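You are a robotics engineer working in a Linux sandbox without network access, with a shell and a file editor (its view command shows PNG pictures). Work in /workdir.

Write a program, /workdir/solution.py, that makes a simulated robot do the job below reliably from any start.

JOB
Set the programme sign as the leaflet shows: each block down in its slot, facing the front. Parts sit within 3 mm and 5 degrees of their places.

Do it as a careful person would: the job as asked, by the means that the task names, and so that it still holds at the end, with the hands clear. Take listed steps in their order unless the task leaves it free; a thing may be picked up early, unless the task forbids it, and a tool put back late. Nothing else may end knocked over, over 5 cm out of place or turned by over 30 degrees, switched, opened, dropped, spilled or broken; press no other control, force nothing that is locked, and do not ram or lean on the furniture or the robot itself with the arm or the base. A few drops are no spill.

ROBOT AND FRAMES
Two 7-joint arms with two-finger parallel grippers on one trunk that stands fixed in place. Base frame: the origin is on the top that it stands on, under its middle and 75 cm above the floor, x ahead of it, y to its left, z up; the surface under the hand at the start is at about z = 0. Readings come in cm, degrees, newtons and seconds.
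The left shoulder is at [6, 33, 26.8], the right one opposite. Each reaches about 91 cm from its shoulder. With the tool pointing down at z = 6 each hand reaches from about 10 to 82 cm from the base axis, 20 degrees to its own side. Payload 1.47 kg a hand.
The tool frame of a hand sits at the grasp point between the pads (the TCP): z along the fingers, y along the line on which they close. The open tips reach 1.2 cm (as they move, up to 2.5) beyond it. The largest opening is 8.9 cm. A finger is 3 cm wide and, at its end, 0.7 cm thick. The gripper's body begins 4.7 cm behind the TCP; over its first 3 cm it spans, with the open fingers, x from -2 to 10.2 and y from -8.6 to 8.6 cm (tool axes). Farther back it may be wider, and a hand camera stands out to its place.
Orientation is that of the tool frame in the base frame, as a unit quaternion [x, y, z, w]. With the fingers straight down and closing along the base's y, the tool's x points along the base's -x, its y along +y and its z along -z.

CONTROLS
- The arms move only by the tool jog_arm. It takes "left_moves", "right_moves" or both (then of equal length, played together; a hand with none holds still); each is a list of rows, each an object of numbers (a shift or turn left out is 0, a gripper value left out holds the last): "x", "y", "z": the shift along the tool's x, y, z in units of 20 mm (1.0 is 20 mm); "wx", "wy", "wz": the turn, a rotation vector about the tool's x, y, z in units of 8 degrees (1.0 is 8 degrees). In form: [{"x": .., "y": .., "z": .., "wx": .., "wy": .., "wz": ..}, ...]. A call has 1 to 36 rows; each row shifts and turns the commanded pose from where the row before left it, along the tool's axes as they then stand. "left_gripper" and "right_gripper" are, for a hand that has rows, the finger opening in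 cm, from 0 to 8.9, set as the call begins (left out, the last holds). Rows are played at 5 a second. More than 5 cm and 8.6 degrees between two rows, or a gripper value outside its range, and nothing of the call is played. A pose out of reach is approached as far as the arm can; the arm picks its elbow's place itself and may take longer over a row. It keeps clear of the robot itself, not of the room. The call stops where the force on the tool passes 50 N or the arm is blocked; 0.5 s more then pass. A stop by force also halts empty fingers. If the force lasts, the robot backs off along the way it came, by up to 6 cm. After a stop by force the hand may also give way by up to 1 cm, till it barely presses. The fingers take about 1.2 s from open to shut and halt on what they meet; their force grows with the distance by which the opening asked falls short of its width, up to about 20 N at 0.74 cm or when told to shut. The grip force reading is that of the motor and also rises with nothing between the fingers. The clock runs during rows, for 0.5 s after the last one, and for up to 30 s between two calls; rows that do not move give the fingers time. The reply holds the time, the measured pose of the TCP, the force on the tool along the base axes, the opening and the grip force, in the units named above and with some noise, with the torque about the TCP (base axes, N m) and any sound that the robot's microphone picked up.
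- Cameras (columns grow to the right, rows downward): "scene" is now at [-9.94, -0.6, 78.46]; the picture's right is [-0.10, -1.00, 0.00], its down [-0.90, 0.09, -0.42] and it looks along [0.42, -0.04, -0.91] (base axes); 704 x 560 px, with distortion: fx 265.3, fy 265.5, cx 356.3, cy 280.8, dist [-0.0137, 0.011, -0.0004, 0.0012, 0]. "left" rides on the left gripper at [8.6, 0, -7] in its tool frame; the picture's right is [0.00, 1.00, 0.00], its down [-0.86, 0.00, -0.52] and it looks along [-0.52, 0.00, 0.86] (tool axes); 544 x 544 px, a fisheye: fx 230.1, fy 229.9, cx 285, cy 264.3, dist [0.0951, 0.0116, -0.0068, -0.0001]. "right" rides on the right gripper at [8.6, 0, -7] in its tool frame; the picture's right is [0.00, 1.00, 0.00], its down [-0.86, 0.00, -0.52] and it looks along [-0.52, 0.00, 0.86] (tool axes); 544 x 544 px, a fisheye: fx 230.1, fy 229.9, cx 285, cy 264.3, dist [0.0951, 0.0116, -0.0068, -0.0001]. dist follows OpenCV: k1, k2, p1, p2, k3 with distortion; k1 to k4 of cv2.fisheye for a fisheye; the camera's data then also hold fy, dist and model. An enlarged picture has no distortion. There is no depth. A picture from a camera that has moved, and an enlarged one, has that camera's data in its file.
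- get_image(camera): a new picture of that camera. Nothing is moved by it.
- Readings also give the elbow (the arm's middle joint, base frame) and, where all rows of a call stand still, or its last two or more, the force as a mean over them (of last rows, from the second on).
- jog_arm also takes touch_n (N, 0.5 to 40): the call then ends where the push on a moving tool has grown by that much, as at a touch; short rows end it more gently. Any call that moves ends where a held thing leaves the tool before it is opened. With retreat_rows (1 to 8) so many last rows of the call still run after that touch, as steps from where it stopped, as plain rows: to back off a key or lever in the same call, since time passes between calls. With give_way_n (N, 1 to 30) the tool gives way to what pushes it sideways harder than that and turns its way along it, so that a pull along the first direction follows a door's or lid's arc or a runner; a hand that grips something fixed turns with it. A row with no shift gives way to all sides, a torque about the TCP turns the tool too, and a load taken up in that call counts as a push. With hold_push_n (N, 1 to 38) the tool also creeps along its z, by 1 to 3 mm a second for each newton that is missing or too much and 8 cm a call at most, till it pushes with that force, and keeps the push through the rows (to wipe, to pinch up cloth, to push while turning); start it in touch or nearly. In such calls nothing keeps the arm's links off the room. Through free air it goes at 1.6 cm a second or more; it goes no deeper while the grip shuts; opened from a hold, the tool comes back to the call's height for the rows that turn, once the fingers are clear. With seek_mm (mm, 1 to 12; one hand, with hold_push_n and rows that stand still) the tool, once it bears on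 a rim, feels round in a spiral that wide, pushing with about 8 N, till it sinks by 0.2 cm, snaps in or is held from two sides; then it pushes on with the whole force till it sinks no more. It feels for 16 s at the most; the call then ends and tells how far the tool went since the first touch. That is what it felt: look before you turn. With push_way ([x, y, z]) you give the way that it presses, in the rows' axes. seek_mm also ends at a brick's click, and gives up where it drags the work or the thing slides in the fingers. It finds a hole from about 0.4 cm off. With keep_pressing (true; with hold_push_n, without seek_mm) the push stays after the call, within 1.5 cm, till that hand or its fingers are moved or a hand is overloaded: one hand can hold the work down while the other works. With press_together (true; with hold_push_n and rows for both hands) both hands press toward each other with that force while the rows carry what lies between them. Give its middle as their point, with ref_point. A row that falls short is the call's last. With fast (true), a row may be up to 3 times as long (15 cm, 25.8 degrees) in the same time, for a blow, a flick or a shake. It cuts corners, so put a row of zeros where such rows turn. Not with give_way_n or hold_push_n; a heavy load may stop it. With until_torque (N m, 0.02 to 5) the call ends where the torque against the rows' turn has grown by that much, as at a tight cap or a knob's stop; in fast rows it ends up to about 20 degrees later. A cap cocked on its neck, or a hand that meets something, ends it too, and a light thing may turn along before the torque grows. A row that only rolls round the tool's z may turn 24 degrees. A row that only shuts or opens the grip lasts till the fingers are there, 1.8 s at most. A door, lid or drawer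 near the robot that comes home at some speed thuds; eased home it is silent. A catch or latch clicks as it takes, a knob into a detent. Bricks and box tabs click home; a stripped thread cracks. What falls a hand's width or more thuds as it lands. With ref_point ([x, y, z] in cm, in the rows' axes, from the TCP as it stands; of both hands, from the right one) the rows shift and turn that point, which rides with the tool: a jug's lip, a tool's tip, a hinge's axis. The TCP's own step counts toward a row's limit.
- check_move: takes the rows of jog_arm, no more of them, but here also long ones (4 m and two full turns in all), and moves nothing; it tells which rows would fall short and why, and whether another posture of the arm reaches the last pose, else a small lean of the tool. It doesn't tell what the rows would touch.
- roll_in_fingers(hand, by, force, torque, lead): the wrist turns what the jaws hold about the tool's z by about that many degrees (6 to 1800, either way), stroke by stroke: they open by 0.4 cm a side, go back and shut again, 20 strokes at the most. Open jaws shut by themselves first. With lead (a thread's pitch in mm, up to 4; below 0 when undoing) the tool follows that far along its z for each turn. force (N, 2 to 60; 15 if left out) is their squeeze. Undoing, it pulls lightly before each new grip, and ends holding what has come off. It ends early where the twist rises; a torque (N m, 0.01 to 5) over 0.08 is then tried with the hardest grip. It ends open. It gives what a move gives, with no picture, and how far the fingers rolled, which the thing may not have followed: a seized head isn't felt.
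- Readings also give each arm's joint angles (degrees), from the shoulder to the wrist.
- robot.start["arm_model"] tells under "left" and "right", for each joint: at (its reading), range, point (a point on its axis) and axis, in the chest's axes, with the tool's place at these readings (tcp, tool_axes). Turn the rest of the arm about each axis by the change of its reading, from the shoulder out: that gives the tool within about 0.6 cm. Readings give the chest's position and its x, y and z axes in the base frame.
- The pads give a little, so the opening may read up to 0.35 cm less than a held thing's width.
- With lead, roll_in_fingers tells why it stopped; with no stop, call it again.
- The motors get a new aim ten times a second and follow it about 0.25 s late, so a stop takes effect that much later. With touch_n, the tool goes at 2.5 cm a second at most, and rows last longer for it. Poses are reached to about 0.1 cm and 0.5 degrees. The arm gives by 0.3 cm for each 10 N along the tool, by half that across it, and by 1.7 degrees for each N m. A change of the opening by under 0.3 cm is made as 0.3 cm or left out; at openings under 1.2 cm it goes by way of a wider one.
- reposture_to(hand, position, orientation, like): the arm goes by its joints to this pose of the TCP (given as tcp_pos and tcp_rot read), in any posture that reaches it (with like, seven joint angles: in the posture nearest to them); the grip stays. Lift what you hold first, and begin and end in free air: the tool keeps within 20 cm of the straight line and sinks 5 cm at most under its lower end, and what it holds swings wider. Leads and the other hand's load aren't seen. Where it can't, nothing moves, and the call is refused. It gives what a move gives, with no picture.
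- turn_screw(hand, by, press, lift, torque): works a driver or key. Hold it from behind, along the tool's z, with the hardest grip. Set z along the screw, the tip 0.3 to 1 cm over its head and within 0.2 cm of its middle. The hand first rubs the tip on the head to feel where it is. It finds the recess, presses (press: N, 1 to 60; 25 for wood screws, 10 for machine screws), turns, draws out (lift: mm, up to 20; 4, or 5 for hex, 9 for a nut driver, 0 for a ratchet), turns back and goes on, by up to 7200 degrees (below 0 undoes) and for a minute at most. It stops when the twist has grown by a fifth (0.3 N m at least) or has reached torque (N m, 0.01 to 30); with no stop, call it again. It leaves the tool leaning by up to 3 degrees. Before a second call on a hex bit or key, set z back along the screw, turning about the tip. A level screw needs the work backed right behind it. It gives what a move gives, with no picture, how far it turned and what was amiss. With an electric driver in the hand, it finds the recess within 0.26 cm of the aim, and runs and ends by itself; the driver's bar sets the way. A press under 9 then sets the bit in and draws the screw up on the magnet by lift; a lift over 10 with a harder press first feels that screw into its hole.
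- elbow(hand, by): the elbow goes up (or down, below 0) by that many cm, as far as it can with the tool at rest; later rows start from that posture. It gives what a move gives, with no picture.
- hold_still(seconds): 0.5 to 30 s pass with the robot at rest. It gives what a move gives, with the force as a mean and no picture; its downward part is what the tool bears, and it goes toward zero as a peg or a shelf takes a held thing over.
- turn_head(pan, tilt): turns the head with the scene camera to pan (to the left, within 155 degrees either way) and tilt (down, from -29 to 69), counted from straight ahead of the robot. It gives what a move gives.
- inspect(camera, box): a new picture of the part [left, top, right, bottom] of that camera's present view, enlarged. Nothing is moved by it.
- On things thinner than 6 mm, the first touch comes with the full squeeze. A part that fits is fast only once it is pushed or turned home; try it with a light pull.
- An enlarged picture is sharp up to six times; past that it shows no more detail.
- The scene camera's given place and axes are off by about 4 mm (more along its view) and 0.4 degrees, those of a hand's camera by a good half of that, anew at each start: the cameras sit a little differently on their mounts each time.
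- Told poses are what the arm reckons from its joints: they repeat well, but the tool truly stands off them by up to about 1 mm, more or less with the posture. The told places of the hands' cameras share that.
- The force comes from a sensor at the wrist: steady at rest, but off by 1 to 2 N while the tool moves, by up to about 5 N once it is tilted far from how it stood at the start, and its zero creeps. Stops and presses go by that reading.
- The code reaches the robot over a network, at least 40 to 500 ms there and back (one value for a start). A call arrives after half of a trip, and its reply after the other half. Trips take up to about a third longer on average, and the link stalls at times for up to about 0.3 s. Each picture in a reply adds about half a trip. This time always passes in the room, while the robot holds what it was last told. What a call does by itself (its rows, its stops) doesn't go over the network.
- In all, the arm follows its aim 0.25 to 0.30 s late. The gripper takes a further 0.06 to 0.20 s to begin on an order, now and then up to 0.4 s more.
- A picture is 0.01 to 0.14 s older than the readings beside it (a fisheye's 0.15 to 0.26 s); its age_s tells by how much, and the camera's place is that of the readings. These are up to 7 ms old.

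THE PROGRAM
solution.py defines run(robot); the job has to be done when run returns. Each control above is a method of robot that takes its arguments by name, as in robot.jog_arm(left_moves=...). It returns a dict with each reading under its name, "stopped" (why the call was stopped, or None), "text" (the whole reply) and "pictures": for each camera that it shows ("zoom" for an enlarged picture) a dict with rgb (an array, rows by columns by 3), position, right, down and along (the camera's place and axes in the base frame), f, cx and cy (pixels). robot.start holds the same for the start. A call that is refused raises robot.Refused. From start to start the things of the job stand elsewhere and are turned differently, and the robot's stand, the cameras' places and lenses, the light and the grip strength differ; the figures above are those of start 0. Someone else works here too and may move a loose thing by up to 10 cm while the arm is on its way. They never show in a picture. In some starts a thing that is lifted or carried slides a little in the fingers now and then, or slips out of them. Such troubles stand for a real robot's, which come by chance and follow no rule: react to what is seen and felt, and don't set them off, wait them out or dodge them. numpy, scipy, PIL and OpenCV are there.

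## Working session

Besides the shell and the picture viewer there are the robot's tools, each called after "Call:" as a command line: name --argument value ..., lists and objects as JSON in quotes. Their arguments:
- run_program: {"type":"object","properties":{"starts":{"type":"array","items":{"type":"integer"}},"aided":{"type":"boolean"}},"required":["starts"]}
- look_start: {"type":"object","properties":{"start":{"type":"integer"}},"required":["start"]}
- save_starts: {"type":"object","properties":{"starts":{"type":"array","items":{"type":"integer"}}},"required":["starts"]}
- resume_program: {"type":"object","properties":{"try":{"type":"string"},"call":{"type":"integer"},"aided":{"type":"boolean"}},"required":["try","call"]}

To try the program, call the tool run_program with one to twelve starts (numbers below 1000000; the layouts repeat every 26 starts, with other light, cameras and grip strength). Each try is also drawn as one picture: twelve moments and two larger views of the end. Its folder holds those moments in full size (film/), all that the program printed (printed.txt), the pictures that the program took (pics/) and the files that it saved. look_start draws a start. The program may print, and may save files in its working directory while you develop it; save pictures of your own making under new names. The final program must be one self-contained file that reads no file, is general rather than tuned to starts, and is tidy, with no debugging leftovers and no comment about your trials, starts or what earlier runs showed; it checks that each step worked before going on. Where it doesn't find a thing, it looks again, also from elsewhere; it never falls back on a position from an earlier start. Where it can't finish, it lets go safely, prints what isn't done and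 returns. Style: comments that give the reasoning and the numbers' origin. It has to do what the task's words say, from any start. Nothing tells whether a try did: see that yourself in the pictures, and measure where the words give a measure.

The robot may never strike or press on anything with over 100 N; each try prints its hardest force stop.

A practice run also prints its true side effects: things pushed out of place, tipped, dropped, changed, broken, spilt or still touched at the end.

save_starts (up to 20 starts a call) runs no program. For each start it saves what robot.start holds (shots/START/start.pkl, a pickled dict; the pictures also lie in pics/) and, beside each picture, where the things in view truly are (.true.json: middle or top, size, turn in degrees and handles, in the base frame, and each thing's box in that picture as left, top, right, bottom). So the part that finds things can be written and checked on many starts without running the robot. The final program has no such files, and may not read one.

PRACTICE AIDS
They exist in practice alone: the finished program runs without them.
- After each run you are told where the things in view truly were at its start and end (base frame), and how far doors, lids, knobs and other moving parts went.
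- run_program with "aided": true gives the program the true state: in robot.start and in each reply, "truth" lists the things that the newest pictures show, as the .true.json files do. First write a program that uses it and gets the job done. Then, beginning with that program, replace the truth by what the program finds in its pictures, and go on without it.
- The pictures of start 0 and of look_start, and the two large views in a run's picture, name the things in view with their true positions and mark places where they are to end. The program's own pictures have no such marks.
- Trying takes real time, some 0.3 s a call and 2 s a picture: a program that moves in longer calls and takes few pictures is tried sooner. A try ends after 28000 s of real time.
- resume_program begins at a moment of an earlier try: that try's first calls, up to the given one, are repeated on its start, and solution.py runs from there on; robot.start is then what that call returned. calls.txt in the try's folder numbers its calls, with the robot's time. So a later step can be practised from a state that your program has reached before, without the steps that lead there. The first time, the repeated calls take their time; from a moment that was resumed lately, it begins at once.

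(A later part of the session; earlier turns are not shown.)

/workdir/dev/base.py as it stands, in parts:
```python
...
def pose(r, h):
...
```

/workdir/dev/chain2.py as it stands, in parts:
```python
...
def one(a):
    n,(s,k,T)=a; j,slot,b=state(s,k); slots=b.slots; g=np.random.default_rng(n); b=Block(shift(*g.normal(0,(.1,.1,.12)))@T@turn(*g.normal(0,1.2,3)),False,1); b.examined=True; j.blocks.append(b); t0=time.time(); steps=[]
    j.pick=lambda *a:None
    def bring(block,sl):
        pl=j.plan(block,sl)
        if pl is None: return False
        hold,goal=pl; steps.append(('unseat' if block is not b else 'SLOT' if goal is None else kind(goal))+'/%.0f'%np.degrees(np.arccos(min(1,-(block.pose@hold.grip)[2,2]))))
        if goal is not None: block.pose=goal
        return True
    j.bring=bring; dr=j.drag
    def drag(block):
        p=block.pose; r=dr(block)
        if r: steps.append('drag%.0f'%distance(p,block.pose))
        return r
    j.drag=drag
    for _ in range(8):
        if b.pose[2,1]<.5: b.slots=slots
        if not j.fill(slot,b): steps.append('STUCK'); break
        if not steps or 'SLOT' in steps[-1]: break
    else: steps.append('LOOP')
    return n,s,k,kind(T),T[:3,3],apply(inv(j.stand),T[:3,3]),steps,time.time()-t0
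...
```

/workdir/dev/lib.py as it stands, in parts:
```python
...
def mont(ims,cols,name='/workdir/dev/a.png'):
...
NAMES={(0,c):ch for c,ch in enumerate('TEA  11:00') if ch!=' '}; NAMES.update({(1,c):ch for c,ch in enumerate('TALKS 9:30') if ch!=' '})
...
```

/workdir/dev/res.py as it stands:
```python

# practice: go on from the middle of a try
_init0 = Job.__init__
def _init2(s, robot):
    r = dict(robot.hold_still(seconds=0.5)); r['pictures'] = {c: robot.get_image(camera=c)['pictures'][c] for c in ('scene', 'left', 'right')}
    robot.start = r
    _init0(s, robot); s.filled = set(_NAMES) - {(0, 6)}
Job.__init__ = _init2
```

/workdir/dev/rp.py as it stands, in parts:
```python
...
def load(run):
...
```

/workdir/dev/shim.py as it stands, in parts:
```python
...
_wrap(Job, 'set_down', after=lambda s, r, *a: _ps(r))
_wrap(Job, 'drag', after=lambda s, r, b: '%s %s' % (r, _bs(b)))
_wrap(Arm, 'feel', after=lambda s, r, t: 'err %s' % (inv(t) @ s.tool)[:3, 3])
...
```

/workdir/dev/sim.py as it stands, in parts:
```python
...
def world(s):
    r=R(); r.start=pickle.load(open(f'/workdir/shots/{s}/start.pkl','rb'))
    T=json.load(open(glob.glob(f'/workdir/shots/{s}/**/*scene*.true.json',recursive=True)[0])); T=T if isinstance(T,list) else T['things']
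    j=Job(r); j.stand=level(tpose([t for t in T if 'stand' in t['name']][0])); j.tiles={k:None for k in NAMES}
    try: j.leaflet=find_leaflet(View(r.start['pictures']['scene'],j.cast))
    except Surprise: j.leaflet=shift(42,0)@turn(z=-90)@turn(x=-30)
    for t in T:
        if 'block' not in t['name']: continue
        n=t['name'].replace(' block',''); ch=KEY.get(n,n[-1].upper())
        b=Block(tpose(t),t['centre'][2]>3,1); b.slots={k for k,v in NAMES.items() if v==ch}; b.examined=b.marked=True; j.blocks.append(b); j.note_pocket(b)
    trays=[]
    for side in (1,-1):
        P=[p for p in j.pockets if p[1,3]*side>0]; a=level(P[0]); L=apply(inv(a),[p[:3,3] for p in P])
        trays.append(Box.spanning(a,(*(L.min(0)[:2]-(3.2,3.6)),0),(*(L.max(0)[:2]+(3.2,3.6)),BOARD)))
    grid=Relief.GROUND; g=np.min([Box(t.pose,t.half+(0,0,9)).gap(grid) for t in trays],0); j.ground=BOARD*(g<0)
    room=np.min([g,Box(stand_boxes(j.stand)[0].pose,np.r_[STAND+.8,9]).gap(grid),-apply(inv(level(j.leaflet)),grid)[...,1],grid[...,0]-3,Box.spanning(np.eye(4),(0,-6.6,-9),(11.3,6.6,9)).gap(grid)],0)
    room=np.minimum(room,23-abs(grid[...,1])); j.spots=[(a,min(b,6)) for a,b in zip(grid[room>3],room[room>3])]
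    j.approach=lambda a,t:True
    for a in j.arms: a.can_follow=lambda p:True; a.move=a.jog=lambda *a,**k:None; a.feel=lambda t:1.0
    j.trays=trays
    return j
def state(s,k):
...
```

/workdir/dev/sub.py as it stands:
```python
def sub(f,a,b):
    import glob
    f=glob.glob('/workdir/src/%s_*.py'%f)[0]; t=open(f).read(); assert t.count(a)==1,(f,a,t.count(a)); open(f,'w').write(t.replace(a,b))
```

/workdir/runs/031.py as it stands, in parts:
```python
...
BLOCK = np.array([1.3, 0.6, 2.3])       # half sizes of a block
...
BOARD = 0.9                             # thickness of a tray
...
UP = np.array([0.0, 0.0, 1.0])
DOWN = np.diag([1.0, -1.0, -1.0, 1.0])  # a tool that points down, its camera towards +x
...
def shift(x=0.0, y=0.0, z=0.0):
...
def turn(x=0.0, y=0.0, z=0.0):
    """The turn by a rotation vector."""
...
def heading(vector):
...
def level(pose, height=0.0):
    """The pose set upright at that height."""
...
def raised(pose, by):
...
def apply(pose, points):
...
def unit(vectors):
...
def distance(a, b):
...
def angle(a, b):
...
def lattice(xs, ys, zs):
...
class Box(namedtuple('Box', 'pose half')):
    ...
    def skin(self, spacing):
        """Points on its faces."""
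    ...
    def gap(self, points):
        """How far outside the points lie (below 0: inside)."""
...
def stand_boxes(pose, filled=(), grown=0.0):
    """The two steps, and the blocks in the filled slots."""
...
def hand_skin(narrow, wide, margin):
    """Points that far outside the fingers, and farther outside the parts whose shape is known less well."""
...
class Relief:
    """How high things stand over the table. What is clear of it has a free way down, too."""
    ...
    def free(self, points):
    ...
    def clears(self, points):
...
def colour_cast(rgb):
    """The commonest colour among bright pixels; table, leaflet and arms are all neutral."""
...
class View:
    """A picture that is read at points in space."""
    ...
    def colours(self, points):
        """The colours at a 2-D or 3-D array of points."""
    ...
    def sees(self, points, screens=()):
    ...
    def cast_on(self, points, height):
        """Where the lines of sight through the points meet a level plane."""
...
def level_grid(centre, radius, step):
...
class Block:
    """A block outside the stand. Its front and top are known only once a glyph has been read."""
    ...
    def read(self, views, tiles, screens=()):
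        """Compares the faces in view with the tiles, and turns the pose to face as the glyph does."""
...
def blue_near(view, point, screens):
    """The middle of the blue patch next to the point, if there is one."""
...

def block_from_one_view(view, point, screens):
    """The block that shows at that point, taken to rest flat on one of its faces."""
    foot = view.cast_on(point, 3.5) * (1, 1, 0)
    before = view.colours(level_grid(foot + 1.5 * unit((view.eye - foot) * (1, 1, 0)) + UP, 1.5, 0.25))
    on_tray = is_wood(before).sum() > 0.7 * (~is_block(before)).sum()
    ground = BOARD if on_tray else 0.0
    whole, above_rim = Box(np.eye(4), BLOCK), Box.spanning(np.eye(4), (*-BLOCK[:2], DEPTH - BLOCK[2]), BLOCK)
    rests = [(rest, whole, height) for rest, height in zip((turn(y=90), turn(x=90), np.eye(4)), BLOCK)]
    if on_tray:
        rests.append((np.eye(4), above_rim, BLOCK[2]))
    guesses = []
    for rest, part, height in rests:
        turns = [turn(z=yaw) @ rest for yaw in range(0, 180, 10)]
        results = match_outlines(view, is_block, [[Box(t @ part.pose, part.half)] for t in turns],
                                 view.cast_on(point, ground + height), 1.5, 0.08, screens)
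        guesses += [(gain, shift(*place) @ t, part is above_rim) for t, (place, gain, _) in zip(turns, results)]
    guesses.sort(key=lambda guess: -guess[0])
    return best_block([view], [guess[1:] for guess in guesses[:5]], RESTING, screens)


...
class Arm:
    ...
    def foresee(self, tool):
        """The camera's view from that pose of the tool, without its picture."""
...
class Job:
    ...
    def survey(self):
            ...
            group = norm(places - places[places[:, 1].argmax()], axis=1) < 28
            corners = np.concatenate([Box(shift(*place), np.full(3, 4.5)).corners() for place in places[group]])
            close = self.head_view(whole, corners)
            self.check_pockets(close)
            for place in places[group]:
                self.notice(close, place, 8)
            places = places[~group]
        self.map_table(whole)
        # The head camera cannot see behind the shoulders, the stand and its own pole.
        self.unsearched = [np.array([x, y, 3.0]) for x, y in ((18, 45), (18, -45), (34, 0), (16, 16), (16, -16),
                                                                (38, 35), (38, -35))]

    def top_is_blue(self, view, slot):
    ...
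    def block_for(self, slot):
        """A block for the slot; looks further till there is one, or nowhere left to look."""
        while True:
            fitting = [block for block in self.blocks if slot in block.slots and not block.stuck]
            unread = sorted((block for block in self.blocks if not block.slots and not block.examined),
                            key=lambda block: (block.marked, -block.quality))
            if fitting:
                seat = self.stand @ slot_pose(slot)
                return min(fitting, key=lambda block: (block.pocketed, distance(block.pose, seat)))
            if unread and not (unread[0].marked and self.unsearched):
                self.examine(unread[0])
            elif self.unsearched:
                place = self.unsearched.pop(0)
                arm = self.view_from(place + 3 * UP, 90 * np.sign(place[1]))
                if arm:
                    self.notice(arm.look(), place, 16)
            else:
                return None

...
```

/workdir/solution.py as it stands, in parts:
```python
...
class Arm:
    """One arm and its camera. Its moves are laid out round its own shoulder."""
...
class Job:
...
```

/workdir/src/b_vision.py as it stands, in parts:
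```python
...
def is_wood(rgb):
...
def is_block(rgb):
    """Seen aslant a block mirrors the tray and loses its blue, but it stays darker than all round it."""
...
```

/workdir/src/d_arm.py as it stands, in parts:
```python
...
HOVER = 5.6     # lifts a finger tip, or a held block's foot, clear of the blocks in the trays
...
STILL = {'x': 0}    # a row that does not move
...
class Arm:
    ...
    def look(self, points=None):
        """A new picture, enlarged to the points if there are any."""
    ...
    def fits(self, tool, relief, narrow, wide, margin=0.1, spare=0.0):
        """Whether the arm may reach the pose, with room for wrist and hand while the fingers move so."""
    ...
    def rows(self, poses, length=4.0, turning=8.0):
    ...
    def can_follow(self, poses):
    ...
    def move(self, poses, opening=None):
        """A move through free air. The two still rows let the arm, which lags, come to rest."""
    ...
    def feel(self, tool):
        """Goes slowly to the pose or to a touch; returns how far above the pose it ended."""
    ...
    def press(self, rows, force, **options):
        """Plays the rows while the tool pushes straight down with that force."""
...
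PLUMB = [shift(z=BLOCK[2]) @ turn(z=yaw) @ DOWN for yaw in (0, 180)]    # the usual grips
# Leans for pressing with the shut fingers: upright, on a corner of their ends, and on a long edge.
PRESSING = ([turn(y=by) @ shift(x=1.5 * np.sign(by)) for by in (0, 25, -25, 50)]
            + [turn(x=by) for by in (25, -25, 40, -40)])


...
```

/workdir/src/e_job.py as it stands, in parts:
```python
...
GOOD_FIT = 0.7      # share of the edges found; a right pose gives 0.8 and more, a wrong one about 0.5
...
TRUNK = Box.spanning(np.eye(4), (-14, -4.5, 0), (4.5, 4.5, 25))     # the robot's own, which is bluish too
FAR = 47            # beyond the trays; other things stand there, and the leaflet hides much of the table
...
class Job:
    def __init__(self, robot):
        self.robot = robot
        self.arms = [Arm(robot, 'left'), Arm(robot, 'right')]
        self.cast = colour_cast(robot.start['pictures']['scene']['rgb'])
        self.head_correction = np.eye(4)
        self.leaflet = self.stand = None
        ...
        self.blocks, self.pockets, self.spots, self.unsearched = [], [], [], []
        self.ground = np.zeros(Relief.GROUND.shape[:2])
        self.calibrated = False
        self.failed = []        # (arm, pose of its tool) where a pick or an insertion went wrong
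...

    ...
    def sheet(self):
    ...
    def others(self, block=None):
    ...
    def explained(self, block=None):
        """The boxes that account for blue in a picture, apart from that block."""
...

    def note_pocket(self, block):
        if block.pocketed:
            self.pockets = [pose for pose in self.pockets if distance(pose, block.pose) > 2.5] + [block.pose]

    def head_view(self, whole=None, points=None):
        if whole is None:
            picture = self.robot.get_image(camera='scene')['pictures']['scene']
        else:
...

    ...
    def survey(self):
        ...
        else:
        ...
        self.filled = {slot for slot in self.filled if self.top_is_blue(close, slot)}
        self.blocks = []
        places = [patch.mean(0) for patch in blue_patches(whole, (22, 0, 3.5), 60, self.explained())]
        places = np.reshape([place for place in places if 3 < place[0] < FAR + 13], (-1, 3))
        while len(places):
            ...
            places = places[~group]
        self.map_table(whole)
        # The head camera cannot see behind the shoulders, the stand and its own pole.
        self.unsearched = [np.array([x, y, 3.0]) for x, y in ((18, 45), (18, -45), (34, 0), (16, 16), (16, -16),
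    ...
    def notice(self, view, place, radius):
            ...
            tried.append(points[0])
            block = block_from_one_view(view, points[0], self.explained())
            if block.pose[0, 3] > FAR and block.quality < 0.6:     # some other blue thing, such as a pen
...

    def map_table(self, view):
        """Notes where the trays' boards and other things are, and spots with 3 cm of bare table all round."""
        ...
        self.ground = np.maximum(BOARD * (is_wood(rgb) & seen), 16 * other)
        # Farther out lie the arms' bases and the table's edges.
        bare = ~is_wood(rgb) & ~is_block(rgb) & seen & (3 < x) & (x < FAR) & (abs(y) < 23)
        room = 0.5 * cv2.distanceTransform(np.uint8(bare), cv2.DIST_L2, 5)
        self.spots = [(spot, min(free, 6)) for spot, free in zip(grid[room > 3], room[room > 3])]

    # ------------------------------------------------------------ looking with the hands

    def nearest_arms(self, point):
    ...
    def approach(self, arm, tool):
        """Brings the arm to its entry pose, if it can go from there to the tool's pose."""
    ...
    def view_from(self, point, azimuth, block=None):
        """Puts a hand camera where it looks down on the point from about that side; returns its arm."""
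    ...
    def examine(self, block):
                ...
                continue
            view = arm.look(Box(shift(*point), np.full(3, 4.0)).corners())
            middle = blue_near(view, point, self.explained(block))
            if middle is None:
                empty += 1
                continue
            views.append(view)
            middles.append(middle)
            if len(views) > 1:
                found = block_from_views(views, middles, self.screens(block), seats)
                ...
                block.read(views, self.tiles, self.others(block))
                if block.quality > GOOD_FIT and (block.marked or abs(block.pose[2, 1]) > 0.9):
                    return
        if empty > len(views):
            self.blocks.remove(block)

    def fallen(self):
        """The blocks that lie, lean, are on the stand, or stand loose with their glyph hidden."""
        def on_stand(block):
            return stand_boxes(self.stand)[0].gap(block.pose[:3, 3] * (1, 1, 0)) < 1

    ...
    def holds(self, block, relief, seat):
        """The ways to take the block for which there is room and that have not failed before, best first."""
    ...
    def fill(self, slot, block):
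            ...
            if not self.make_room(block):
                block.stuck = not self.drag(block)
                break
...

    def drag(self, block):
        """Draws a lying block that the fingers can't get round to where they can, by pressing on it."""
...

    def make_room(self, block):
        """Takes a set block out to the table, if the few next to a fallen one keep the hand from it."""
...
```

View /workdir/dev/a.png

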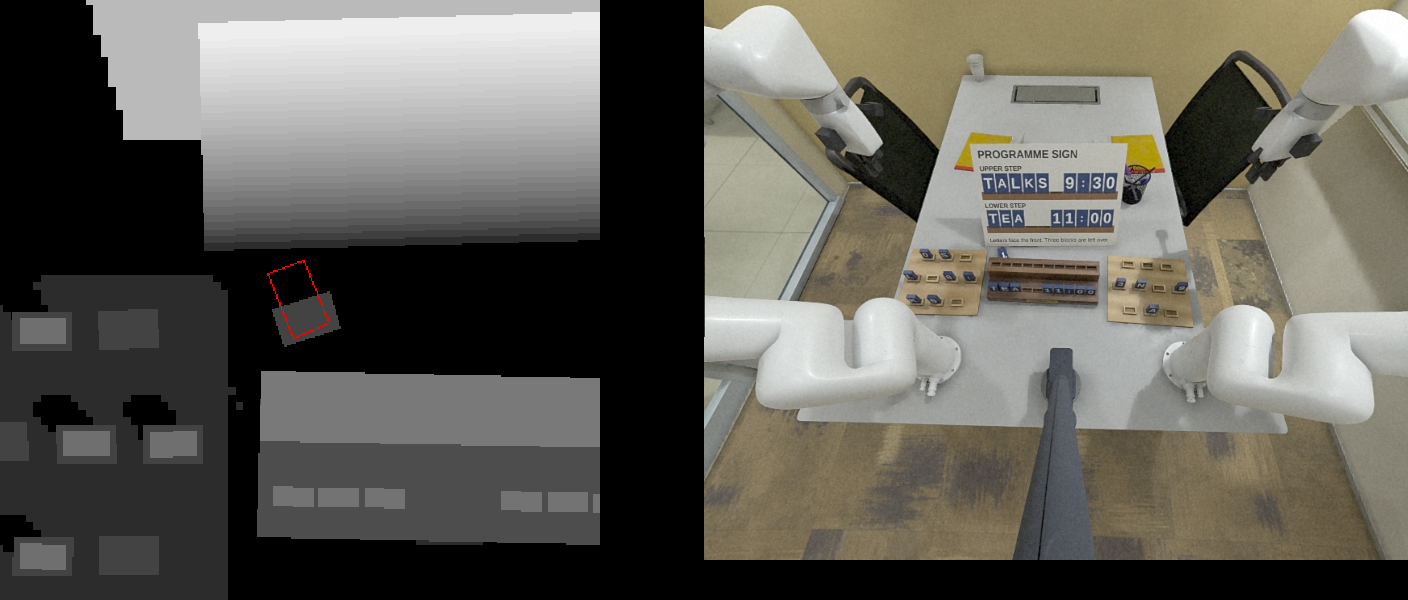

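```bash
cd /workdir/dev; export OMP_NUM_THREADS=1; python3 - <<'E'
from sub import sub
t=open('../src/e_job.py').read()
a=t.index('    def drag(self, block):'); b=t.index('    def make_room(self, block):')
sub('e',t[a:b],'''    def shove(self, block):
        """Moves a block that the fingers can't get round to where they can."""
        if block.pocketed:
            return False
        relief, centre = self.relief(block), block.pose[:3, 3]
        # It may graze things, but is not to run into any, fall farther than off a tray, or near the table's edge.
        body = Box(block.pose, BLOCK - 0.25).skin(0.5)
        foot = np.array([[*centre[:2], body[:, 2].min() - BOARD - 0.65]])
        body = body[relief.free(body)]      # the rest only seems to be inside something
        edge = heading(block.pose[:3, abs(block.pose[2, :3]).argmin()])     # a narrow gap runs along its edges
        steps = [apply(turn(z=edge + yaw), (length, 0, 0)) for length in (2, 4, 7) for yaw in range(0, 360, 15)]
        steps = [step for step in steps
                 if not relief.clears(foot + step) and abs(centre + step)[1] < max(abs(centre[1]), 35)
                 and all(relief.clears(body + part * step) for part in np.linspace(0.2, 1, 9))]
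        freeing = (step for step in steps
                   if any(self.holds(Block(shift(*step) @ block.pose, False, 0), relief, self.stand)))
        unreached = []
        for step in itertools.chain(freeing, self.random.permutation(steps)):
            for (on_top, tool, end), arm in itertools.product(strokes(block.pose, step), self.nearest_arms(centre)):
                if (not all(arm.fits(raised(tool + part * (end - tool), 0.2 * on_top), relief, 0, 0)
                            for part in np.linspace(0, 1, 6))
                        or any(who is arm and angle(pose, tool) < 20 for who, pose in unreached)):
                    continue
                if not (self.approach(arm, tool) and arm.can_follow([raised(tool, HOVER), tool, end])):
                    unreached.append((arm, tool))
                    continue
                arm.move([raised(tool, HOVER), raised(tool, 2.5)], opening=0)
                if on_top and abs(arm.feel(raised(tool, -1.0)) - 1.0) < 0.7:
                    arm.press(arm.rows([shift(*step) @ arm.tool], 0.4) + [STILL] * 2, 3)
                elif not on_top and arm.feel(tool) < 0.3:
                    arm.feel(end)
                block.pose, block.examined = shift(*(arm.tool - tool)[:2, 3]) @ block.pose, False
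                arm.move([raised(arm.tool, HOVER)])
                return True
        return False

''')
sub('e','self.drag(block)','self.shove(block)')
sub('d','''# Leans for pressing with the shut fingers: upright, on a corner of their ends, and on a long edge.
PRESSING = ([turn(y=by) @ shift(x=1.5 * np.sign(by)) for by in (0, 25, -25, 50)]
            + [turn(x=by) for by in (25, -25, 40, -40)])
''','''# The shut fingers, 3 by 1.4 at their end: upright, leaning on a short edge of it, and on a long one.
LEANS = ([turn(y=by) @ shift(x=1.5 * np.sign(by)) for by in (0, 25, -25, 50)]
         + [shift(z=-0.7 * abs(np.sin(np.radians(by)))) @ turn(x=by) for by in (25, -25, 40, -40)])
''')
open('../src/d_arm.py','a').write('''

def strokes(pose, step):
    """Ways for the shut fingers to move a block by that step: whether they are on it, and their first and last pose.

    Friction draws a block only over the smooth table, lying flat. Any other has to be pushed, low down.
    """
    corners, way = Box(pose, BLOCK).corners(), unit(step)
    low, high = corners[:, 2].min(), corners[:, 2].max()
    for on_top, lean, yaw in itertools.product((True, False) if high < 1.6 else (False,), LEANS,
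                                               (90, 270, 0, 180, 45, 135, 225, 315)):
        tool = (shift(*pose[:2, 3], pose[2, 3] + BLOCK[1] if on_top else max(low, 0) + 0.4)
                @ turn(z=heading(way) + yaw) @ DOWN @ lean @ shift(z=-2.5))
        if not on_top:
            hand = apply(tool, hand_skin(0, 0, 0.1))
            tool = shift(*way * ((corners @ way).min() - (hand[hand[:, 2] < high] @ way).max() - 0.15)) @ tool
        yield on_top, tool, shift(*step) @ tool
''')
# pockets
sub('e','''        # Farther out lie the arms' bases and the table's edges.
        bare = ~is_wood(rgb) & ~is_block(rgb) & seen & (3 < x) & (x < FAR) & (abs(y) < 23)
''','''        # A pocket with more table than wood round it was misjudged, or its tray has been moved since.
        bare = ~is_wood(rgb) & ~is_block(rgb) & seen
        vote = 1 * (is_wood(rgb) & seen) - bare
        self.pockets = [pose for pose in self.pockets if vote[np.hypot(x - pose[0, 3], y - pose[1, 3]) < 3.5].sum() > 0]
        for block in self.blocks:
            block.pocketed &= any(distance(block.pose, pose) < 1 for pose in self.pockets)
        bare &= (3 < x) & (x < FAR) & (abs(y) < 23)     # farther out lie the arms' bases and the table's edges
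''')
# examine
sub('e','''            view = arm.look(Box(shift(*point), np.full(3, 4.0)).corners())
            middle = blue_near(view, point, self.explained(block))
            if middle is None:
                empty += 1
                continue
            views.append(view)
            middles.append(middle)
''','''            middle = blue_near(arm.look(), point, self.explained(block))
            if middle is None:
                empty += 1
                continue
            point = middle      # its place may have been some cm off
            views.append(arm.look(Box(shift(*point), np.full(3, 4.0)).corners()))
            middles.append(middle)
''')
E
sed -i 's/dr=j.drag/dr=j.shove/; s/j.drag=drag/j.shove=drag/' chain.py chain2.py; sed -i 's/j\.drag(/j.shove(/' gap.py gap2.py; sed -i "s/_wrap(Job, 'drag'/_wrap(Job, 'shove'/" shim.py; grep -n "def is_wood" -B14 -A8 ../src/b_vision.py; cat ../shots/11/*.true.json 2>/dev/null | head -c 300; ls ../shots/11 ../shots/11/pics
```

```text
10-    for width in (0.2, 0.15, 0.1, 0.07, 0.05, 0.05):
11-        weight = pixels.min(1) ** 2 * np.exp(-((tint - cast) ** 2).sum(1) / (2 * width ** 2))
12-        cast = weight @ tint / weight.sum()
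13-    return np.exp(cast)
14-
15-
16-BLUENESS = np.array([-0.5, -0.5, 1.0])
17-
18-
19-def is_blue(rgb):
20-    """Blocks measure 0.3 and more, the table 0, wood -0.3 and less."""
21-    return rgb @ BLUENESS > 0.14 * (rgb.mean(-1) + 10)
22-
23-
24:def is_wood(rgb):
25-    return rgb @ BLUENESS < -0.14 * (rgb.mean(-1) + 10)
26-
27-
28-def is_block(rgb):
29-    """Seen aslant a block mirrors the tray and loses its blue, but it stays darker than all round it."""
30-    red = rgb[..., 0]
31-    return is_blue(rgb) | (~is_wood(rgb) & (red < 0.42 * np.median(red)))
32-
../shots/11:
pics
start.pkl

../shots/11/pics:
000_left.json
000_left.png
000_left.true.json
000_right.json
000_right.png
000_right.true.json
000_scene.json
000_scene.png
000_scene.true.json
```

```bash
cd /workdir/dev; export OMP_NUM_THREADS=1; python3 - <<'E'
from sub import sub
t=open('../src/e_job.py').read()
a=t.index('    def map_table(self, view):'); b=t.index('    # ------------------------------------------------------------ looking with the hands')
sub('e',t[a:b],'''    def on_tray(self, point):
        near = norm(Relief.GROUND[..., :2] - point[:2], axis=-1) < 3
        return self.wood[near].sum() > self.bare[near].sum()

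    def map_table(self, view):
        """Notes where the trays' boards are, and spots with 3 cm of bare table all round."""
        grid = Relief.GROUND
        x, y = grid[..., 0], grid[..., 1]
        rgb = view.colours(grid + BOARD * UP)
        seen = view.sees(grid, [self.sheet(), TRUNK] + stand_boxes(self.stand, self.filled))
        self.wood, self.bare = is_wood(rgb) & seen, ~is_wood(rgb) & ~is_block(rgb) & seen
        self.pockets = [pose for pose in self.pockets if self.on_tray(pose[:3, 3])]     # a tray may have been moved
        # Farther out lie the arms' bases and the table's edges.
        room = 0.5 * cv2.distanceTransform(np.uint8(self.bare & (3 < x) & (x < FAR) & (abs(y) < 23)), cv2.DIST_L2, 5)
        self.spots = [(spot, min(free, 6)) for spot, free in zip(grid[room > 3], room[room > 3])]

    def map_clutter(self, view):
        """Far off, whatever is hidden, or dark but no block, is taken to be as tall as a pen in a cup, and as wide."""
        grid = Relief.GROUND
        known = view.sees(grid, [Box(box.pose, box.half + 1.5) for box in self.others()])
        other = is_block(view.colours(grid + BOARD * UP)) & known | ~view.sees(grid, [self.sheet()])
        other = cv2.dilate(np.uint8(other & (grid[..., 0] > FAR + 5) | (grid[..., 0] > FAR + 17)), np.ones((11, 11)))
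        self.ground = np.maximum(BOARD * self.wood, 16 * other)

''')
sub('e','''        self.blocks = []
        places = [patch''','''        self.blocks = []
        self.map_table(whole)
        places = [patch''')
sub('e','''        self.map_table(whole)
        # The head camera cannot''','''        self.map_clutter(whole)
        # The head camera cannot''')
sub('e',"        self.ground = np.zeros(Relief.GROUND.shape[:2])\n","        self.wood = self.bare = self.ground = np.zeros(Relief.GROUND.shape[:2])\n")
sub('e',"block_from_one_view(view, points[0], self.explained())","block_from_one_view(view, points[0], self.on_tray(view.cast_on(points[0], 3)), self.explained())")
sub('c','''def block_from_one_view(view, point, screens):''','''def block_from_one_view(view, point, on_tray, screens):''')
sub('c','''    foot = view.cast_on(point, 3.5) * (1, 1, 0)
    before = view.colours(level_grid(foot + 1.5 * unit((view.eye - foot) * (1, 1, 0)) + UP, 1.5, 0.25))
    on_tray = is_wood(before).sum() > 0.7 * (~is_block(before)).sum()
''','')
E
cat > tray.py <<'E'
from sim import *
worst=[]
for d in sorted(glob.glob('../runs/02[89]_*')+glob.glob('../runs/031_*')):
    s=int(d.split('start')[1]); j=world(s%26); P=sorted(glob.glob(d+'/pics/*scene.png'),key=lambda p:int(p.split('/')[-1].split('_')[0]))
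    def pic(f):
        p=json.load(open(f[:-3]+'json')); p['rgb']=cv2.imread(f)[:,:,::-1].copy(); return p
    cast=colour_cast(pic(P[0])['rgb']); pk=list(j.pockets); out=[]
    for f,filled in ((P[1],set()),(P[-1],set(NAMES))):
        j.filled=filled; j.map_table(View(pic(f),cast))
        v=[(lambda near:(int(j.wood[near].sum()),int(j.bare[near].sum())))(norm(Relief.GROUND[...,:2]-p[:2,3],axis=-1)<3) for p in pk]
        out.append(min(v,key=lambda a:a[0]-a[1]))
    print(s,out,end='; ')
E
python3 tray.py
```

```text
2843 [(81, 5), (107, 2)]; 2870 [(46, 43), (75, 35)]; 2897 [(77, 14), (105, 4)]; 2924 [(78, 12), (109, 0)]; 2951 [(21, 87), (25, 84)]; 2978 [(86, 14), (110, 3)]; 3005 [(79, 14), (109, 0)]; 3032 [(78, 16), (107, 3)]; 3059 [(85, 16), (109, 0)]; 3086 [(55, 37), (79, 31)]; 3113 [(82, 12), (109, 0)]; 3140 [(78, 14), (109, 0)]; 3167 [(27, 78), (39, 70)]; 3194 [(71, 16), (103, 5)]; 3221 [(59, 22), (96, 14)]; 3248 [(38, 76), (42, 72)]; 3275 [(18, 98), (19, 97)]; 4006 [(68, 24), (103, 10)]; 4009 [(76, 13), (110, 3)]; 4015 [(81, 15), (105, 3)]; 4018 [(78, 14), (108, 6)]; 4023 [(89, 12), (71, 5)]; 4028 [(45, 69), (51, 63)]; 
```

```bash
cd /workdir/dev; export OMP_NUM_THREADS=1; cat > tray2.py <<'E'
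from sim import *
ims=[]
for s in (2951,3167,3248,3275):
    d=glob.glob('../runs/02[89]_start%d'%s)[0]; j=world(s%26); P=sorted(glob.glob(d+'/pics/*scene.png'),key=lambda p:int(p.split('/')[-1].split('_')[0]))
    def pic(f):
        p=json.load(open(f[:-3]+'json')); p['rgb']=cv2.imread(f)[:,:,::-1].copy(); return p
    cast=colour_cast(pic(P[0])['rgb']); pk=list(j.pockets); v=View(pic(P[1]),cast); j.map_table(v)
    im=np.uint8(np.clip(v.colours(Relief.GROUND+BOARD*UP),0,255))[:,:,::-1].copy(); m=np.dstack([j.bare*150,j.wood*255,0*j.wood]).astype(np.uint8)
    for p in pk: cv2.circle(m,(int((p[1,3]+70)*2),int((p[0,3]+20)*2)),6,(0,0,255))
    ims+=[cv2.resize(i[40:150][::-1,::-1],None,fx=2.5,fy=2.5,interpolation=cv2.INTER_NEAREST) for i in (im,m)]
mont(ims,2)
E
python3 tray2.py
```

```text
(no output)
```

View /workdir/dev/a.png

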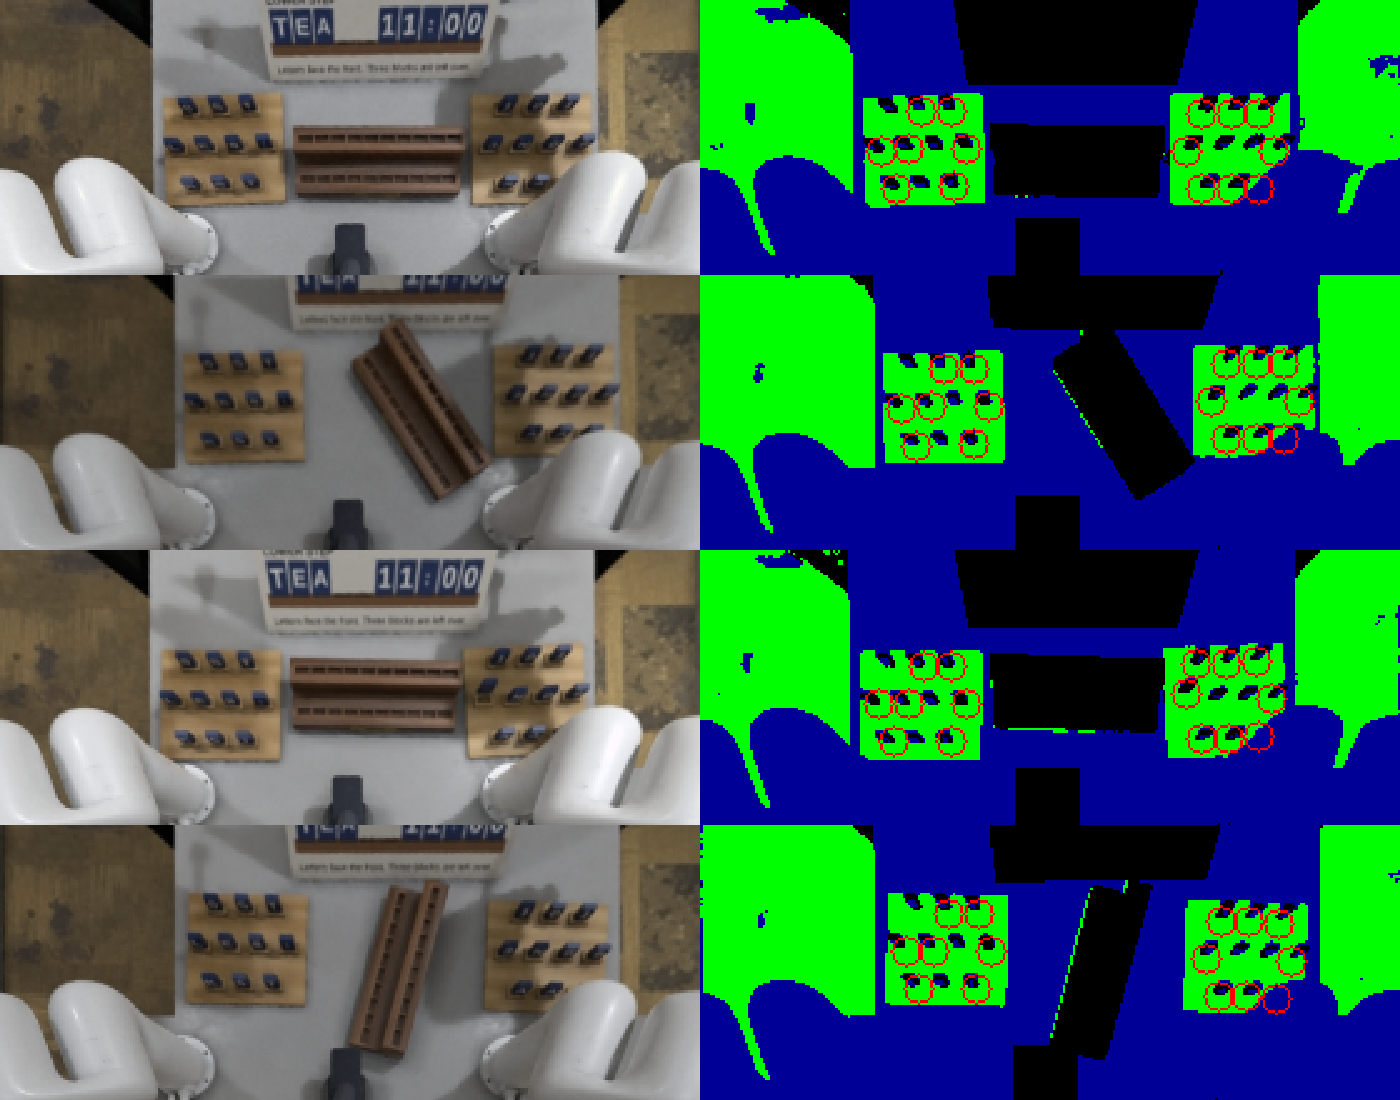

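```bash
cd /workdir/dev; export OMP_NUM_THREADS=1; python3 - <<'E'
from sub import sub
t=open('../src/e_job.py').read(); o=open('../src_bak3/e_job.py').read()
E_='    # ------------------------------------------------------------ looking with the hands'
sub('e',t[t.index('    def on_tray(self, point):'):t.index(E_)],o[o.index('    def map_table(self, view):'):o.index(E_)])
sub('e','''        self.map_table(whole)
        places = [patch''','''        places = [patch''')
sub('e','self.map_clutter(whole)','self.map_table(whole)')
sub('e',"self.wood = self.bare = self.ground","self.ground")
sub('e',"block_from_one_view(view, points[0], self.on_tray(view.cast_on(points[0], 3)), self.explained())","block_from_one_view(view, points[0], self.stand, self.explained())")
sub('c','def block_from_one_view(view, point, on_tray, screens):','def block_from_one_view(view, point, stand, screens):')
sub('c','''    ground = BOARD if on_tray else 0.0
''','''    foot = view.cast_on(point, 3.5) * (1, 1, 0)
    before = level_grid(foot + 1.5 * unit((view.eye - foot) * (1, 1, 0)) + UP, 1.5, 0.25)
    rgb = view.colours(before)
    wood = is_wood(rgb) & view.sees(before, stand_boxes(stand))     # the stand is wooden too
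    on_tray = wood.sum() > 0.7 * (~is_block(rgb)).sum()
    ground = BOARD if on_tray else 0.0
''')
sub('e','''    def note_pocket(self, block):
        if block.pocketed:
            self.pockets = [pose for pose in self.pockets if distance(pose, block.pose) > 2.5] + [block.pose]
''','''    def note_pocket(self, block):
        """A block in a pocket shows where that is; one that is down on the table shows that there is none."""
        if block.pocketed or Box(block.pose, BLOCK).corners()[:, 2].min() < BOARD / 2:
            self.pockets = [pose for pose in self.pockets if norm((pose - block.pose)[:2, 3]) > 2.5]
            self.pockets += [block.pose] * block.pocketed
''')
sub('e','''                if block.quality > GOOD_FIT and (block.marked or abs(block.pose[2, 1]) > 0.9):
                    return
''','''                if block.quality > GOOD_FIT and (block.marked or abs(block.pose[2, 1]) > 0.9):
                    return self.note_pocket(block)
''')
E
grep -n "note_pocket" ../src/*.py; sed -n '/def notice/,/def map_table/p' ../src/e_job.py
```

```text
../src/e_job.py:54:    def note_pocket(self, block):
../src/e_job.py:171:            self.note_pocket(block)
../src/e_job.py:263:                    return self.note_pocket(block)
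../src/e_job.py:399:        self.note_pocket(block)
    def notice(self, view, place, radius):
        """Adds the blocks round that place that are not yet known.

        Blocks that touch in the picture make one patch, so what each leaves unexplained is looked at anew.
        """
        tried = []
        while True:
            points = [patch.mean(0) for patch in blue_patches(view, place, radius, self.explained())]
            points = [point for point in points if norm(point - place) < radius - 2.5 and self.is_new(point)
                      and all(norm(point - other) > 1 for other in tried)]
            if not points:
                return
            tried.append(points[0])
            block = block_from_one_view(view, points[0], self.stand, self.explained())
            if block.pose[0, 3] > FAR and block.quality < 0.6:     # some other blue thing, such as a pen
                continue
            block.read([view], self.tiles)
            # One view gives no height: what seems to be inside the stand is in truth on top of it.
            while min(box.gap(block.pose[:3, 3]) for box in stand_boxes(self.stand)) < 0.5:
                block.pose = shift(*0.3 * unit(view.eye - block.pose[:3, 3])) @ block.pose
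                block.pocketed = False
            self.blocks.append(block)
            self.note_pocket(block)

    def map_table(self, view):
```

```bash
cd /workdir/dev; export OMP_NUM_THREADS=1; python3 - <<'E'
from sub import sub
t=open('../src/e_job.py').read(); o=open('../src_bak3/e_job.py').read()
sub('e',t[t.index('    def note_pocket('):t.index('    def head_view(')],o[o.index('    def note_pocket('):o.index('    def head_view(')])
sub('e','''                    return self.note_pocket(block)
        if empty > len(views):
            self.blocks.remove(block)
''','''                    break
        if empty > len(views):
            self.blocks.remove(block)
        elif block.quality > GOOD_FIT and Box(block.pose, BLOCK).corners()[:, 2].min() < BOARD / 2:
            # It is down on the table: a pocket noted there was misjudged, or its tray has been moved.
            self.pockets = [pose for pose in self.pockets if norm((pose - block.pose)[:2, 3]) > 2.5]
''')
E
cat > cover.py <<'E'
from sim import *
def places(j,v):
    P=[(np.array([x,y,3.]),90*np.sign(y)) for x,y in ((18,45),(18,-45),(34,0),(16,16),(16,-16),(38,35),(38,-35))]
    if v==0: return P
    back=np.sign(j.stand[:2,1]@(j.stand[:2,3]-(-10,0)))
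    if v==1: return [p for p in P if p[0][1]]+[(apply(j.stand,(9*e,9*back,3)),heading(e*j.stand[:3,0])) for e in (1,-1)]
    if v==2: return [p for p in P if p[0][1]]+[(p,90*np.sign(p[1])) for p in (apply(j.stand,(10*e,0,3))+(9,0,0) for e in (1,-1))]
    if v==3: return [p for p in P if p[0][1]]+[(apply(j.stand,(9*e,9*back,3)),heading(-e*j.stand[:3,0])) for e in (1,-1)]
ims=[]
for s in range(26):
    j=world(s); j.filled=set(NAMES); j.blocks=[]; head=View(j.robot.start['pictures']['scene'],j.cast)
    G=lattice(np.arange(0,46,1.),np.arange(-48,48,1.),1.0); sc=stand_boxes(j.stand,j.filled)+[j.sheet(),TRUNK]
    ok=(stand_boxes(j.stand)[0].gap(G)>1)&(apply(inv(level(j.leaflet)),G)[...,1]<-1)&(TRUNK.gap(G)>1)&(G[...,0]>8)
    hid=ok&~head.sees(G,sc); out=[]
    for v in range(4):
        left=hid.copy(); miss=0
        for p,az in places(j,v):
            T=[]
            for a in j.arms: a.move=lambda poses,a=a:T.append(poses[-1]); a.opening=2.8
            a=j.view_from(p+3*UP,az)
            if a is None: miss+=1; continue
            left&=~(a.foresee(T[0]).sees(G,sc)&(norm(G-p,axis=-1)<13.5))
        out.append((int(left.sum()),miss))
    print(s,'%.0f'%heading(j.stand[:3,0]),hid.sum(),out)
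E
python3 cover.py
```

```text
0 142 38 [(33, 0), (29, 0), (13, 0), (31, 0)]
1 -99 104 [(35, 0), (21, 0), (21, 0), (23, 0)]
2 -93 117 [(44, 0), (22, 0), (22, 0), (23, 0)]
3 -84 124 [(44, 0), (21, 0), (21, 0), (21, 0)]
4 -76 102 [(48, 0), (22, 0), (22, 0), (24, 0)]
5 54 37 [(26, 1), (32, 1), (26, 1), (36, 1)]
6 58 38 [(35, 0), (30, 0), (24, 0), (35, 0)]
7 -90 99 [(58, 0), (19, 0), (19, 0), (21, 0)]
8 -39 72 [(51, 1), (22, 0), (27, 0), (26, 0)]
9 108 32 [(25, 0), (22, 0), (21, 0), (25, 0)]
10 -122 97 [(70, 1), (22, 0), (25, 0), (24, 0)]
11 -91 122 [(37, 0), (21, 0), (21, 0), (21, 0)]
12 104 32 [(28, 0), (24, 0), (22, 0), (28, 0)]
13 -91 96 [(43, 0), (22, 0), (22, 0), (22, 0)]
14 -128 80 [(59, 1), (21, 0), (32, 0), (24, 0)]
15 -30 41 [(12, 0), (7, 0), (21, 1), (17, 0)]
16 163 26 [(3, 0), (17, 0), (3, 0), (18, 0)]
17 -145 91 [(88, 2), (35, 1), (73, 2), (41, 1)]
18 -150 46 [(17, 0), (17, 0), (32, 1), (19, 0)]
19 -80 125 [(121, 1), (22, 0), (22, 0), (24, 0)]
20 -50 88 [(42, 0), (21, 0), (27, 0), (29, 0)]
21 -148 83 [(55, 0), (24, 0), (36, 1), (26, 0)]
22 -73 84 [(26, 0), (20, 0), (20, 0), (20, 0)]
23 -5 11 [(8, 1), (6, 0), (6, 0), (8, 0)]
24 -92 110 [(46, 0), (21, 0), (21, 0), (22, 0)]
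25 165 39 [(34, 0), (22, 0), (19, 0), (33, 0)]
```

```bash
cd /workdir/dev; export OMP_NUM_THREADS=1; python3 - <<'E'
t=open('cover.py').read()
t=t.replace("    if v==2: return","""    B=[(apply(j.stand,(9*e,9*back,3)),heading(e*j.stand[:3,0])) for e in (1,-1)]; Q=[p for p in P if p[0][1]]
    if v==2: return Q+B+[(np.array([12,0,3.]),0)]
    if v==3: return Q[:2]+Q[4:]+B+[(np.array([13,y,3.]),0) for y in (11,-11)]
    if v==4: return""").replace("if v==3: return [p","if v==5: return [p").replace("range(4)","(1,2,3)").replace("out.append((int(left.sum()),miss))","out.append((int(left.sum()),miss)); L=G[left][:,:2]").replace("hid.sum(),out)","hid.sum(),out,L[::max(1,len(L)//4)].astype(int).tolist())")
open('cover.py','w').write(t)
E
python3 cover.py
```

```text
0 142 38 [(29, 0), (29, 1), (18, 0)] [[9, -5], [37, -21], [38, -20], [39, -19], [40, -18]]
1 -99 104 [(21, 0), (0, 0), (2, 0)] [[9, -5], [9, -4]]
2 -93 117 [(22, 0), (0, 0), (2, 0)] [[9, -5], [9, -4]]
3 -84 124 [(21, 0), (0, 0), (1, 0)] [[9, -4]]
4 -76 102 [(22, 0), (0, 0), (2, 0)] [[9, -5], [9, -4]]
5 54 37 [(32, 1), (6, 1), (7, 0)] [[9, -4], [34, 12], [35, 11], [35, 12], [36, 11], [36, 12], [37, 11]]
6 58 38 [(30, 0), (6, 0), (15, 1)] [[9, -6], [9, -3], [10, -5], [30, 17], [32, 16]]
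7 -90 99 [(19, 0), (0, 0), (2, 0)] [[9, -5], [9, -4]]
8 -39 72 [(22, 0), (0, 0), (2, 0)] [[9, -5], [9, -4]]
9 108 32 [(22, 0), (1, 0), (5, 0)] [[9, -5], [9, -4], [28, -17], [29, -17], [30, -17]]
10 -122 97 [(22, 0), (0, 0), (1, 0)] [[9, -4]]
11 -91 122 [(21, 0), (0, 0), (2, 0)] [[9, -5], [9, -4]]
12 104 32 [(24, 0), (2, 0), (3, 0)] [[9, -4], [32, -18], [33, -18]]
13 -91 96 [(22, 0), (0, 0), (1, 0)] [[9, -4]]
14 -128 80 [(21, 0), (0, 0), (2, 0)] [[9, -5], [9, -4]]
15 -30 41 [(7, 0), (2, 0), (3, 0)] [[9, -4], [38, -14], [39, -14]]
16 163 26 [(17, 0), (17, 1), (15, 0)] [[9, -4], [40, -10], [40, -7], [41, -9], [42, -9]]
17 -145 91 [(35, 1), (1, 1), (3, 0)] [[9, -5], [9, -4], [38, 8]]
18 -150 46 [(17, 0), (2, 0), (2, 1)] [[38, 11], [39, 11]]
19 -80 125 [(22, 0), (0, 0), (2, 0)] [[9, -5], [9, -4]]
20 -50 88 [(21, 0), (0, 0), (3, 0)] [[9, -4], [10, 3], [10, 4]]
21 -148 83 [(24, 0), (0, 0), (1, 0)] [[9, -4]]
22 -73 84 [(20, 0), (0, 0), (3, 0)] [[9, -4], [10, 4], [10, 5]]
23 -5 11 [(6, 0), (6, 1), (0, 0)] []
24 -92 110 [(21, 0), (0, 0), (2, 0)] [[9, -5], [9, -4]]
25 165 39 [(22, 0), (4, 0), (3, 1)] [[42, -12], [42, -11], [42, -10]]
```

```bash
cd /workdir/dev; export OMP_NUM_THREADS=1; python3 - <<'E'
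from sub import sub
sub('e','''        # The head camera cannot see behind the shoulders, the stand and its own pole.
        self.unsearched = [np.array([x, y, 3.0]) for x, y in ((18, 45), (18, -45), (34, 0), (16, 16), (16, -16),
                                                                (38, 35), (38, -35))]
''','''        self.unsearched = self.blind_spots(whole.eye)

    def blind_spots(self, eye):
        """Places that the head camera cannot see, or not well, each with the side to look at it from.

        They lie behind the shoulders, along the stand's far side and at its far end, behind the
        camera's own pole, and beyond the trays. Together with its view they cover the table.
        """
        end, side = -np.sign(apply(inv(self.stand), eye)[:2])
        by_stand = [(apply(self.stand, (x, y, 3)), heading(self.stand[:3, 0]) + yaw)
                    for x, y, yaw in ((9, 9 * side, 0), (-9, 9 * side, 180), (18 * end, 0, 90))]
        fixed = [(np.array([x, y, 3.0]), 90 * np.sign(y))
                 for x, y in ((18, 45), (18, -45), (12, 0), (16, 16), (16, -16), (38, 35), (38, -35))]
        return fixed[:2] + by_stand + fixed[2:]
''')
sub('e','''                place = self.unsearched.pop(0)
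                arm = self.view_from(place + 3 * UP, 90 * np.sign(place[1]))
''','''                place, azimuth = self.unsearched.pop(0)
                arm = self.view_from(place + 3 * UP, azimuth)
''')
t=open('cover.py').read().replace('(1,2,3)','(1,)').replace('places(j,v):\n            T','j.blind_spots(head.eye):\n            T').replace("print(s,'%.0f'","if out[0]!=(0,0): print(s,'%.0f'")
open('cover.py','w').write(t)
E
python3 cover.py; python3 gap.py | tail -4
cat > q10.py <<'E'
from sim import *
# the T between the pocket rows
j,slot,b=state(19,0); b=Block(shift(25.73,25.38,1.47)@turn(z=31.1)@turn(x=90),False,1); j.blocks.append(b)
M=[]
for a in j.arms:
    def feel(t,a=a): a.tool=t; M.append((a.name,t[:3,3].round(1),heading(t[:3,0]),t[2,:3])); return 0
    a.feel=feel
t0=time.time(); print(j.shove(b),b.pose[:3,3],M,time.time()-t0)
E
python3 q10.py
```

```text
0 142 38 [(13, 1)] [[9, -4], [9, 2], [9, 5], [10, -3], [10, 6]]
5 54 37 [(0, 1)] []
16 163 26 [(3, 1)] [[9, -4], [9, -3], [10, -4]]
17 -145 91 [(0, 1)] []
23 -5 11 [(6, 1)] [[9, 4], [9, 5], [9, 6], [10, 4], [10, 5], [10, 6]]
holds 52
drag True [ 1.75 24.3   0.  ]
holds 0
drag True [ 5.21 24.58  0.  ]
True [26.7  27.13  1.47] [('right', array([23.8, 21.9,  3.8]), np.float64(61.09999999999999), array([ 0.,  0., -1.])), ('right', array([24.8, 23.6,  3.8]), np.float64(61.09999999999999), array([ 0.,  0., -1.]))] 0.1300954818725586
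```

```bash
cd /workdir; cat > dev/mkres.sh <<'E'
# sh dev/mkres.sh "python set of filled slots"
cd /workdir; cat src/[a-y]_*.py dev/shim.py > solution.py; sed "s/set(_NAMES) - {(0, 6)}/$1/" dev/res.py >> solution.py; python3 -m py_compile solution.py
E
python3 - <<'E'
t=open('/workdir/dev/sim.py').read()
t=t.replace("    j.trays=trays\n","""    j.trays=trays; sh=j.shove
    def shove(b):
        p=b.pose; r=sh(b)
        if r: b.pose=shift(*(LAST[0][2]-LAST[0][1])[:2,3])@p
        return r
    j.shove=shove
""").replace("KEY=","""import lib
LAST=[None]; _st=lib.strokes
def _strokes(*a):
    for x in _st(*a): yield x
_prod=itertools.product
_fits=Arm.fits
def _cf(s,p): LAST[0]=(None,p[-2],p[-1]); return True
KEY=""",1).replace("a.can_follow=lambda p:True","a.can_follow=lambda p:_cf(None,p)")
open('/workdir/dev/sim.py','w').write(t)
E
cd dev; OMP_NUM_THREADS=1 python3 gap.py | tail -2; cd ..; sh dev/mkres.sh "set()"; grep -n "" runs/031_start4023/calls.txt | sed -n '62,72p'; grep -n "survey ->" runs/031_start4028/out.txt runs/031_start4015/out.txt | cut -c1-110 | tail -14
```

```text
holds 0
drag True [6.88 1.27 0.  ]
62:62 101.5 s jog_arm
63:63 103.6 s jog_arm
64:64 103.8 s check_move
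65:65 105.5 s jog_arm
66:66 106.9 s jog_arm
67:67 108.8 s jog_arm
68:68 111.5 s jog_arm
69:69 114.5 s reposture_to
70:70 114.7 s get_image
71:71 115.2 s inspect
72:72 115.9 s inspect
runs/031_start4028/out.txt:168:#497 t877 survey -> [24.38 -5.34  0.  ] [-91.5   0.    0. ] filled 5 spots 730:
runs/031_start4028/out.txt:218:#654 t1161 survey -> [24.41 -5.35  0.  ] [-91.6   0.    0. ] filled 6 spots 766
runs/031_start4028/out.txt:396:#1137 t2073 survey -> [24.38 -5.39  0.  ] [-91.7   0.    0. ] filled 16 spots 7
runs/031_start4028/out.txt:420:#1225 t2230 survey -> [24.38 -5.39  0.  ] [-91.7   0.    0. ] filled 16 spots 7
runs/031_start4028/out.txt:444:#1313 t2389 survey -> [24.38 -5.39  0.  ] [-91.7   0.    0. ] filled 16 spots 7
runs/031_start4015/out.txt:13:#53 t91 survey -> [28.44  5.68  0.  ] [-91.4   0.    0. ] filled 0 spots 1351: :
runs/031_start4015/out.txt:14:#53 t91 survey -> [28.44  5.68  0.  ] [-91.4   0.    0. ] filled 0 spots 1351: :
runs/031_start4015/out.txt:82:#221 t372 survey -> [28.47  5.65  0.  ] [-91.4   0.    0. ] filled 6 spots 1351:
runs/031_start4015/out.txt:113:#300 t495 survey -> [28.45  5.65  0.  ] [-91.2   0.    0. ] filled 8 spots 1355
runs/031_start4015/out.txt:126:#330 t558 survey -> [28.45  5.65  0.  ] [-91.2   0.    0. ] filled 8 spots 1351
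runs/031_start4015/out.txt:235:#618 t1091 survey -> [28.51  5.67  0.  ] [-91.6   0.    0. ] filled 10 spots 13
runs/031_start4015/out.txt:345:#915 t1636 survey -> [28.54  5.65  0.  ] [-91.7   0.    0. ] filled 16 spots 13
runs/031_start4015/out.txt:379:#1023 t1836 survey -> [28.54  5.65  0.  ] [-91.7   0.    0. ] filled 16 spots 1
runs/031_start4015/out.txt:413:#1131 t2041 survey -> [28.54  5.65  0.  ] [-91.7   0.    0. ] filled 16 spots 1
```

```bash
cd /workdir; cat >> solution.py <<'E'
_os = Job.open_slots
Job.open_slots = lambda s: [] if len(s.filled) >= 1 else _os(s)
E
cp solution.py runs/032.py
```

```text
(no output)
```

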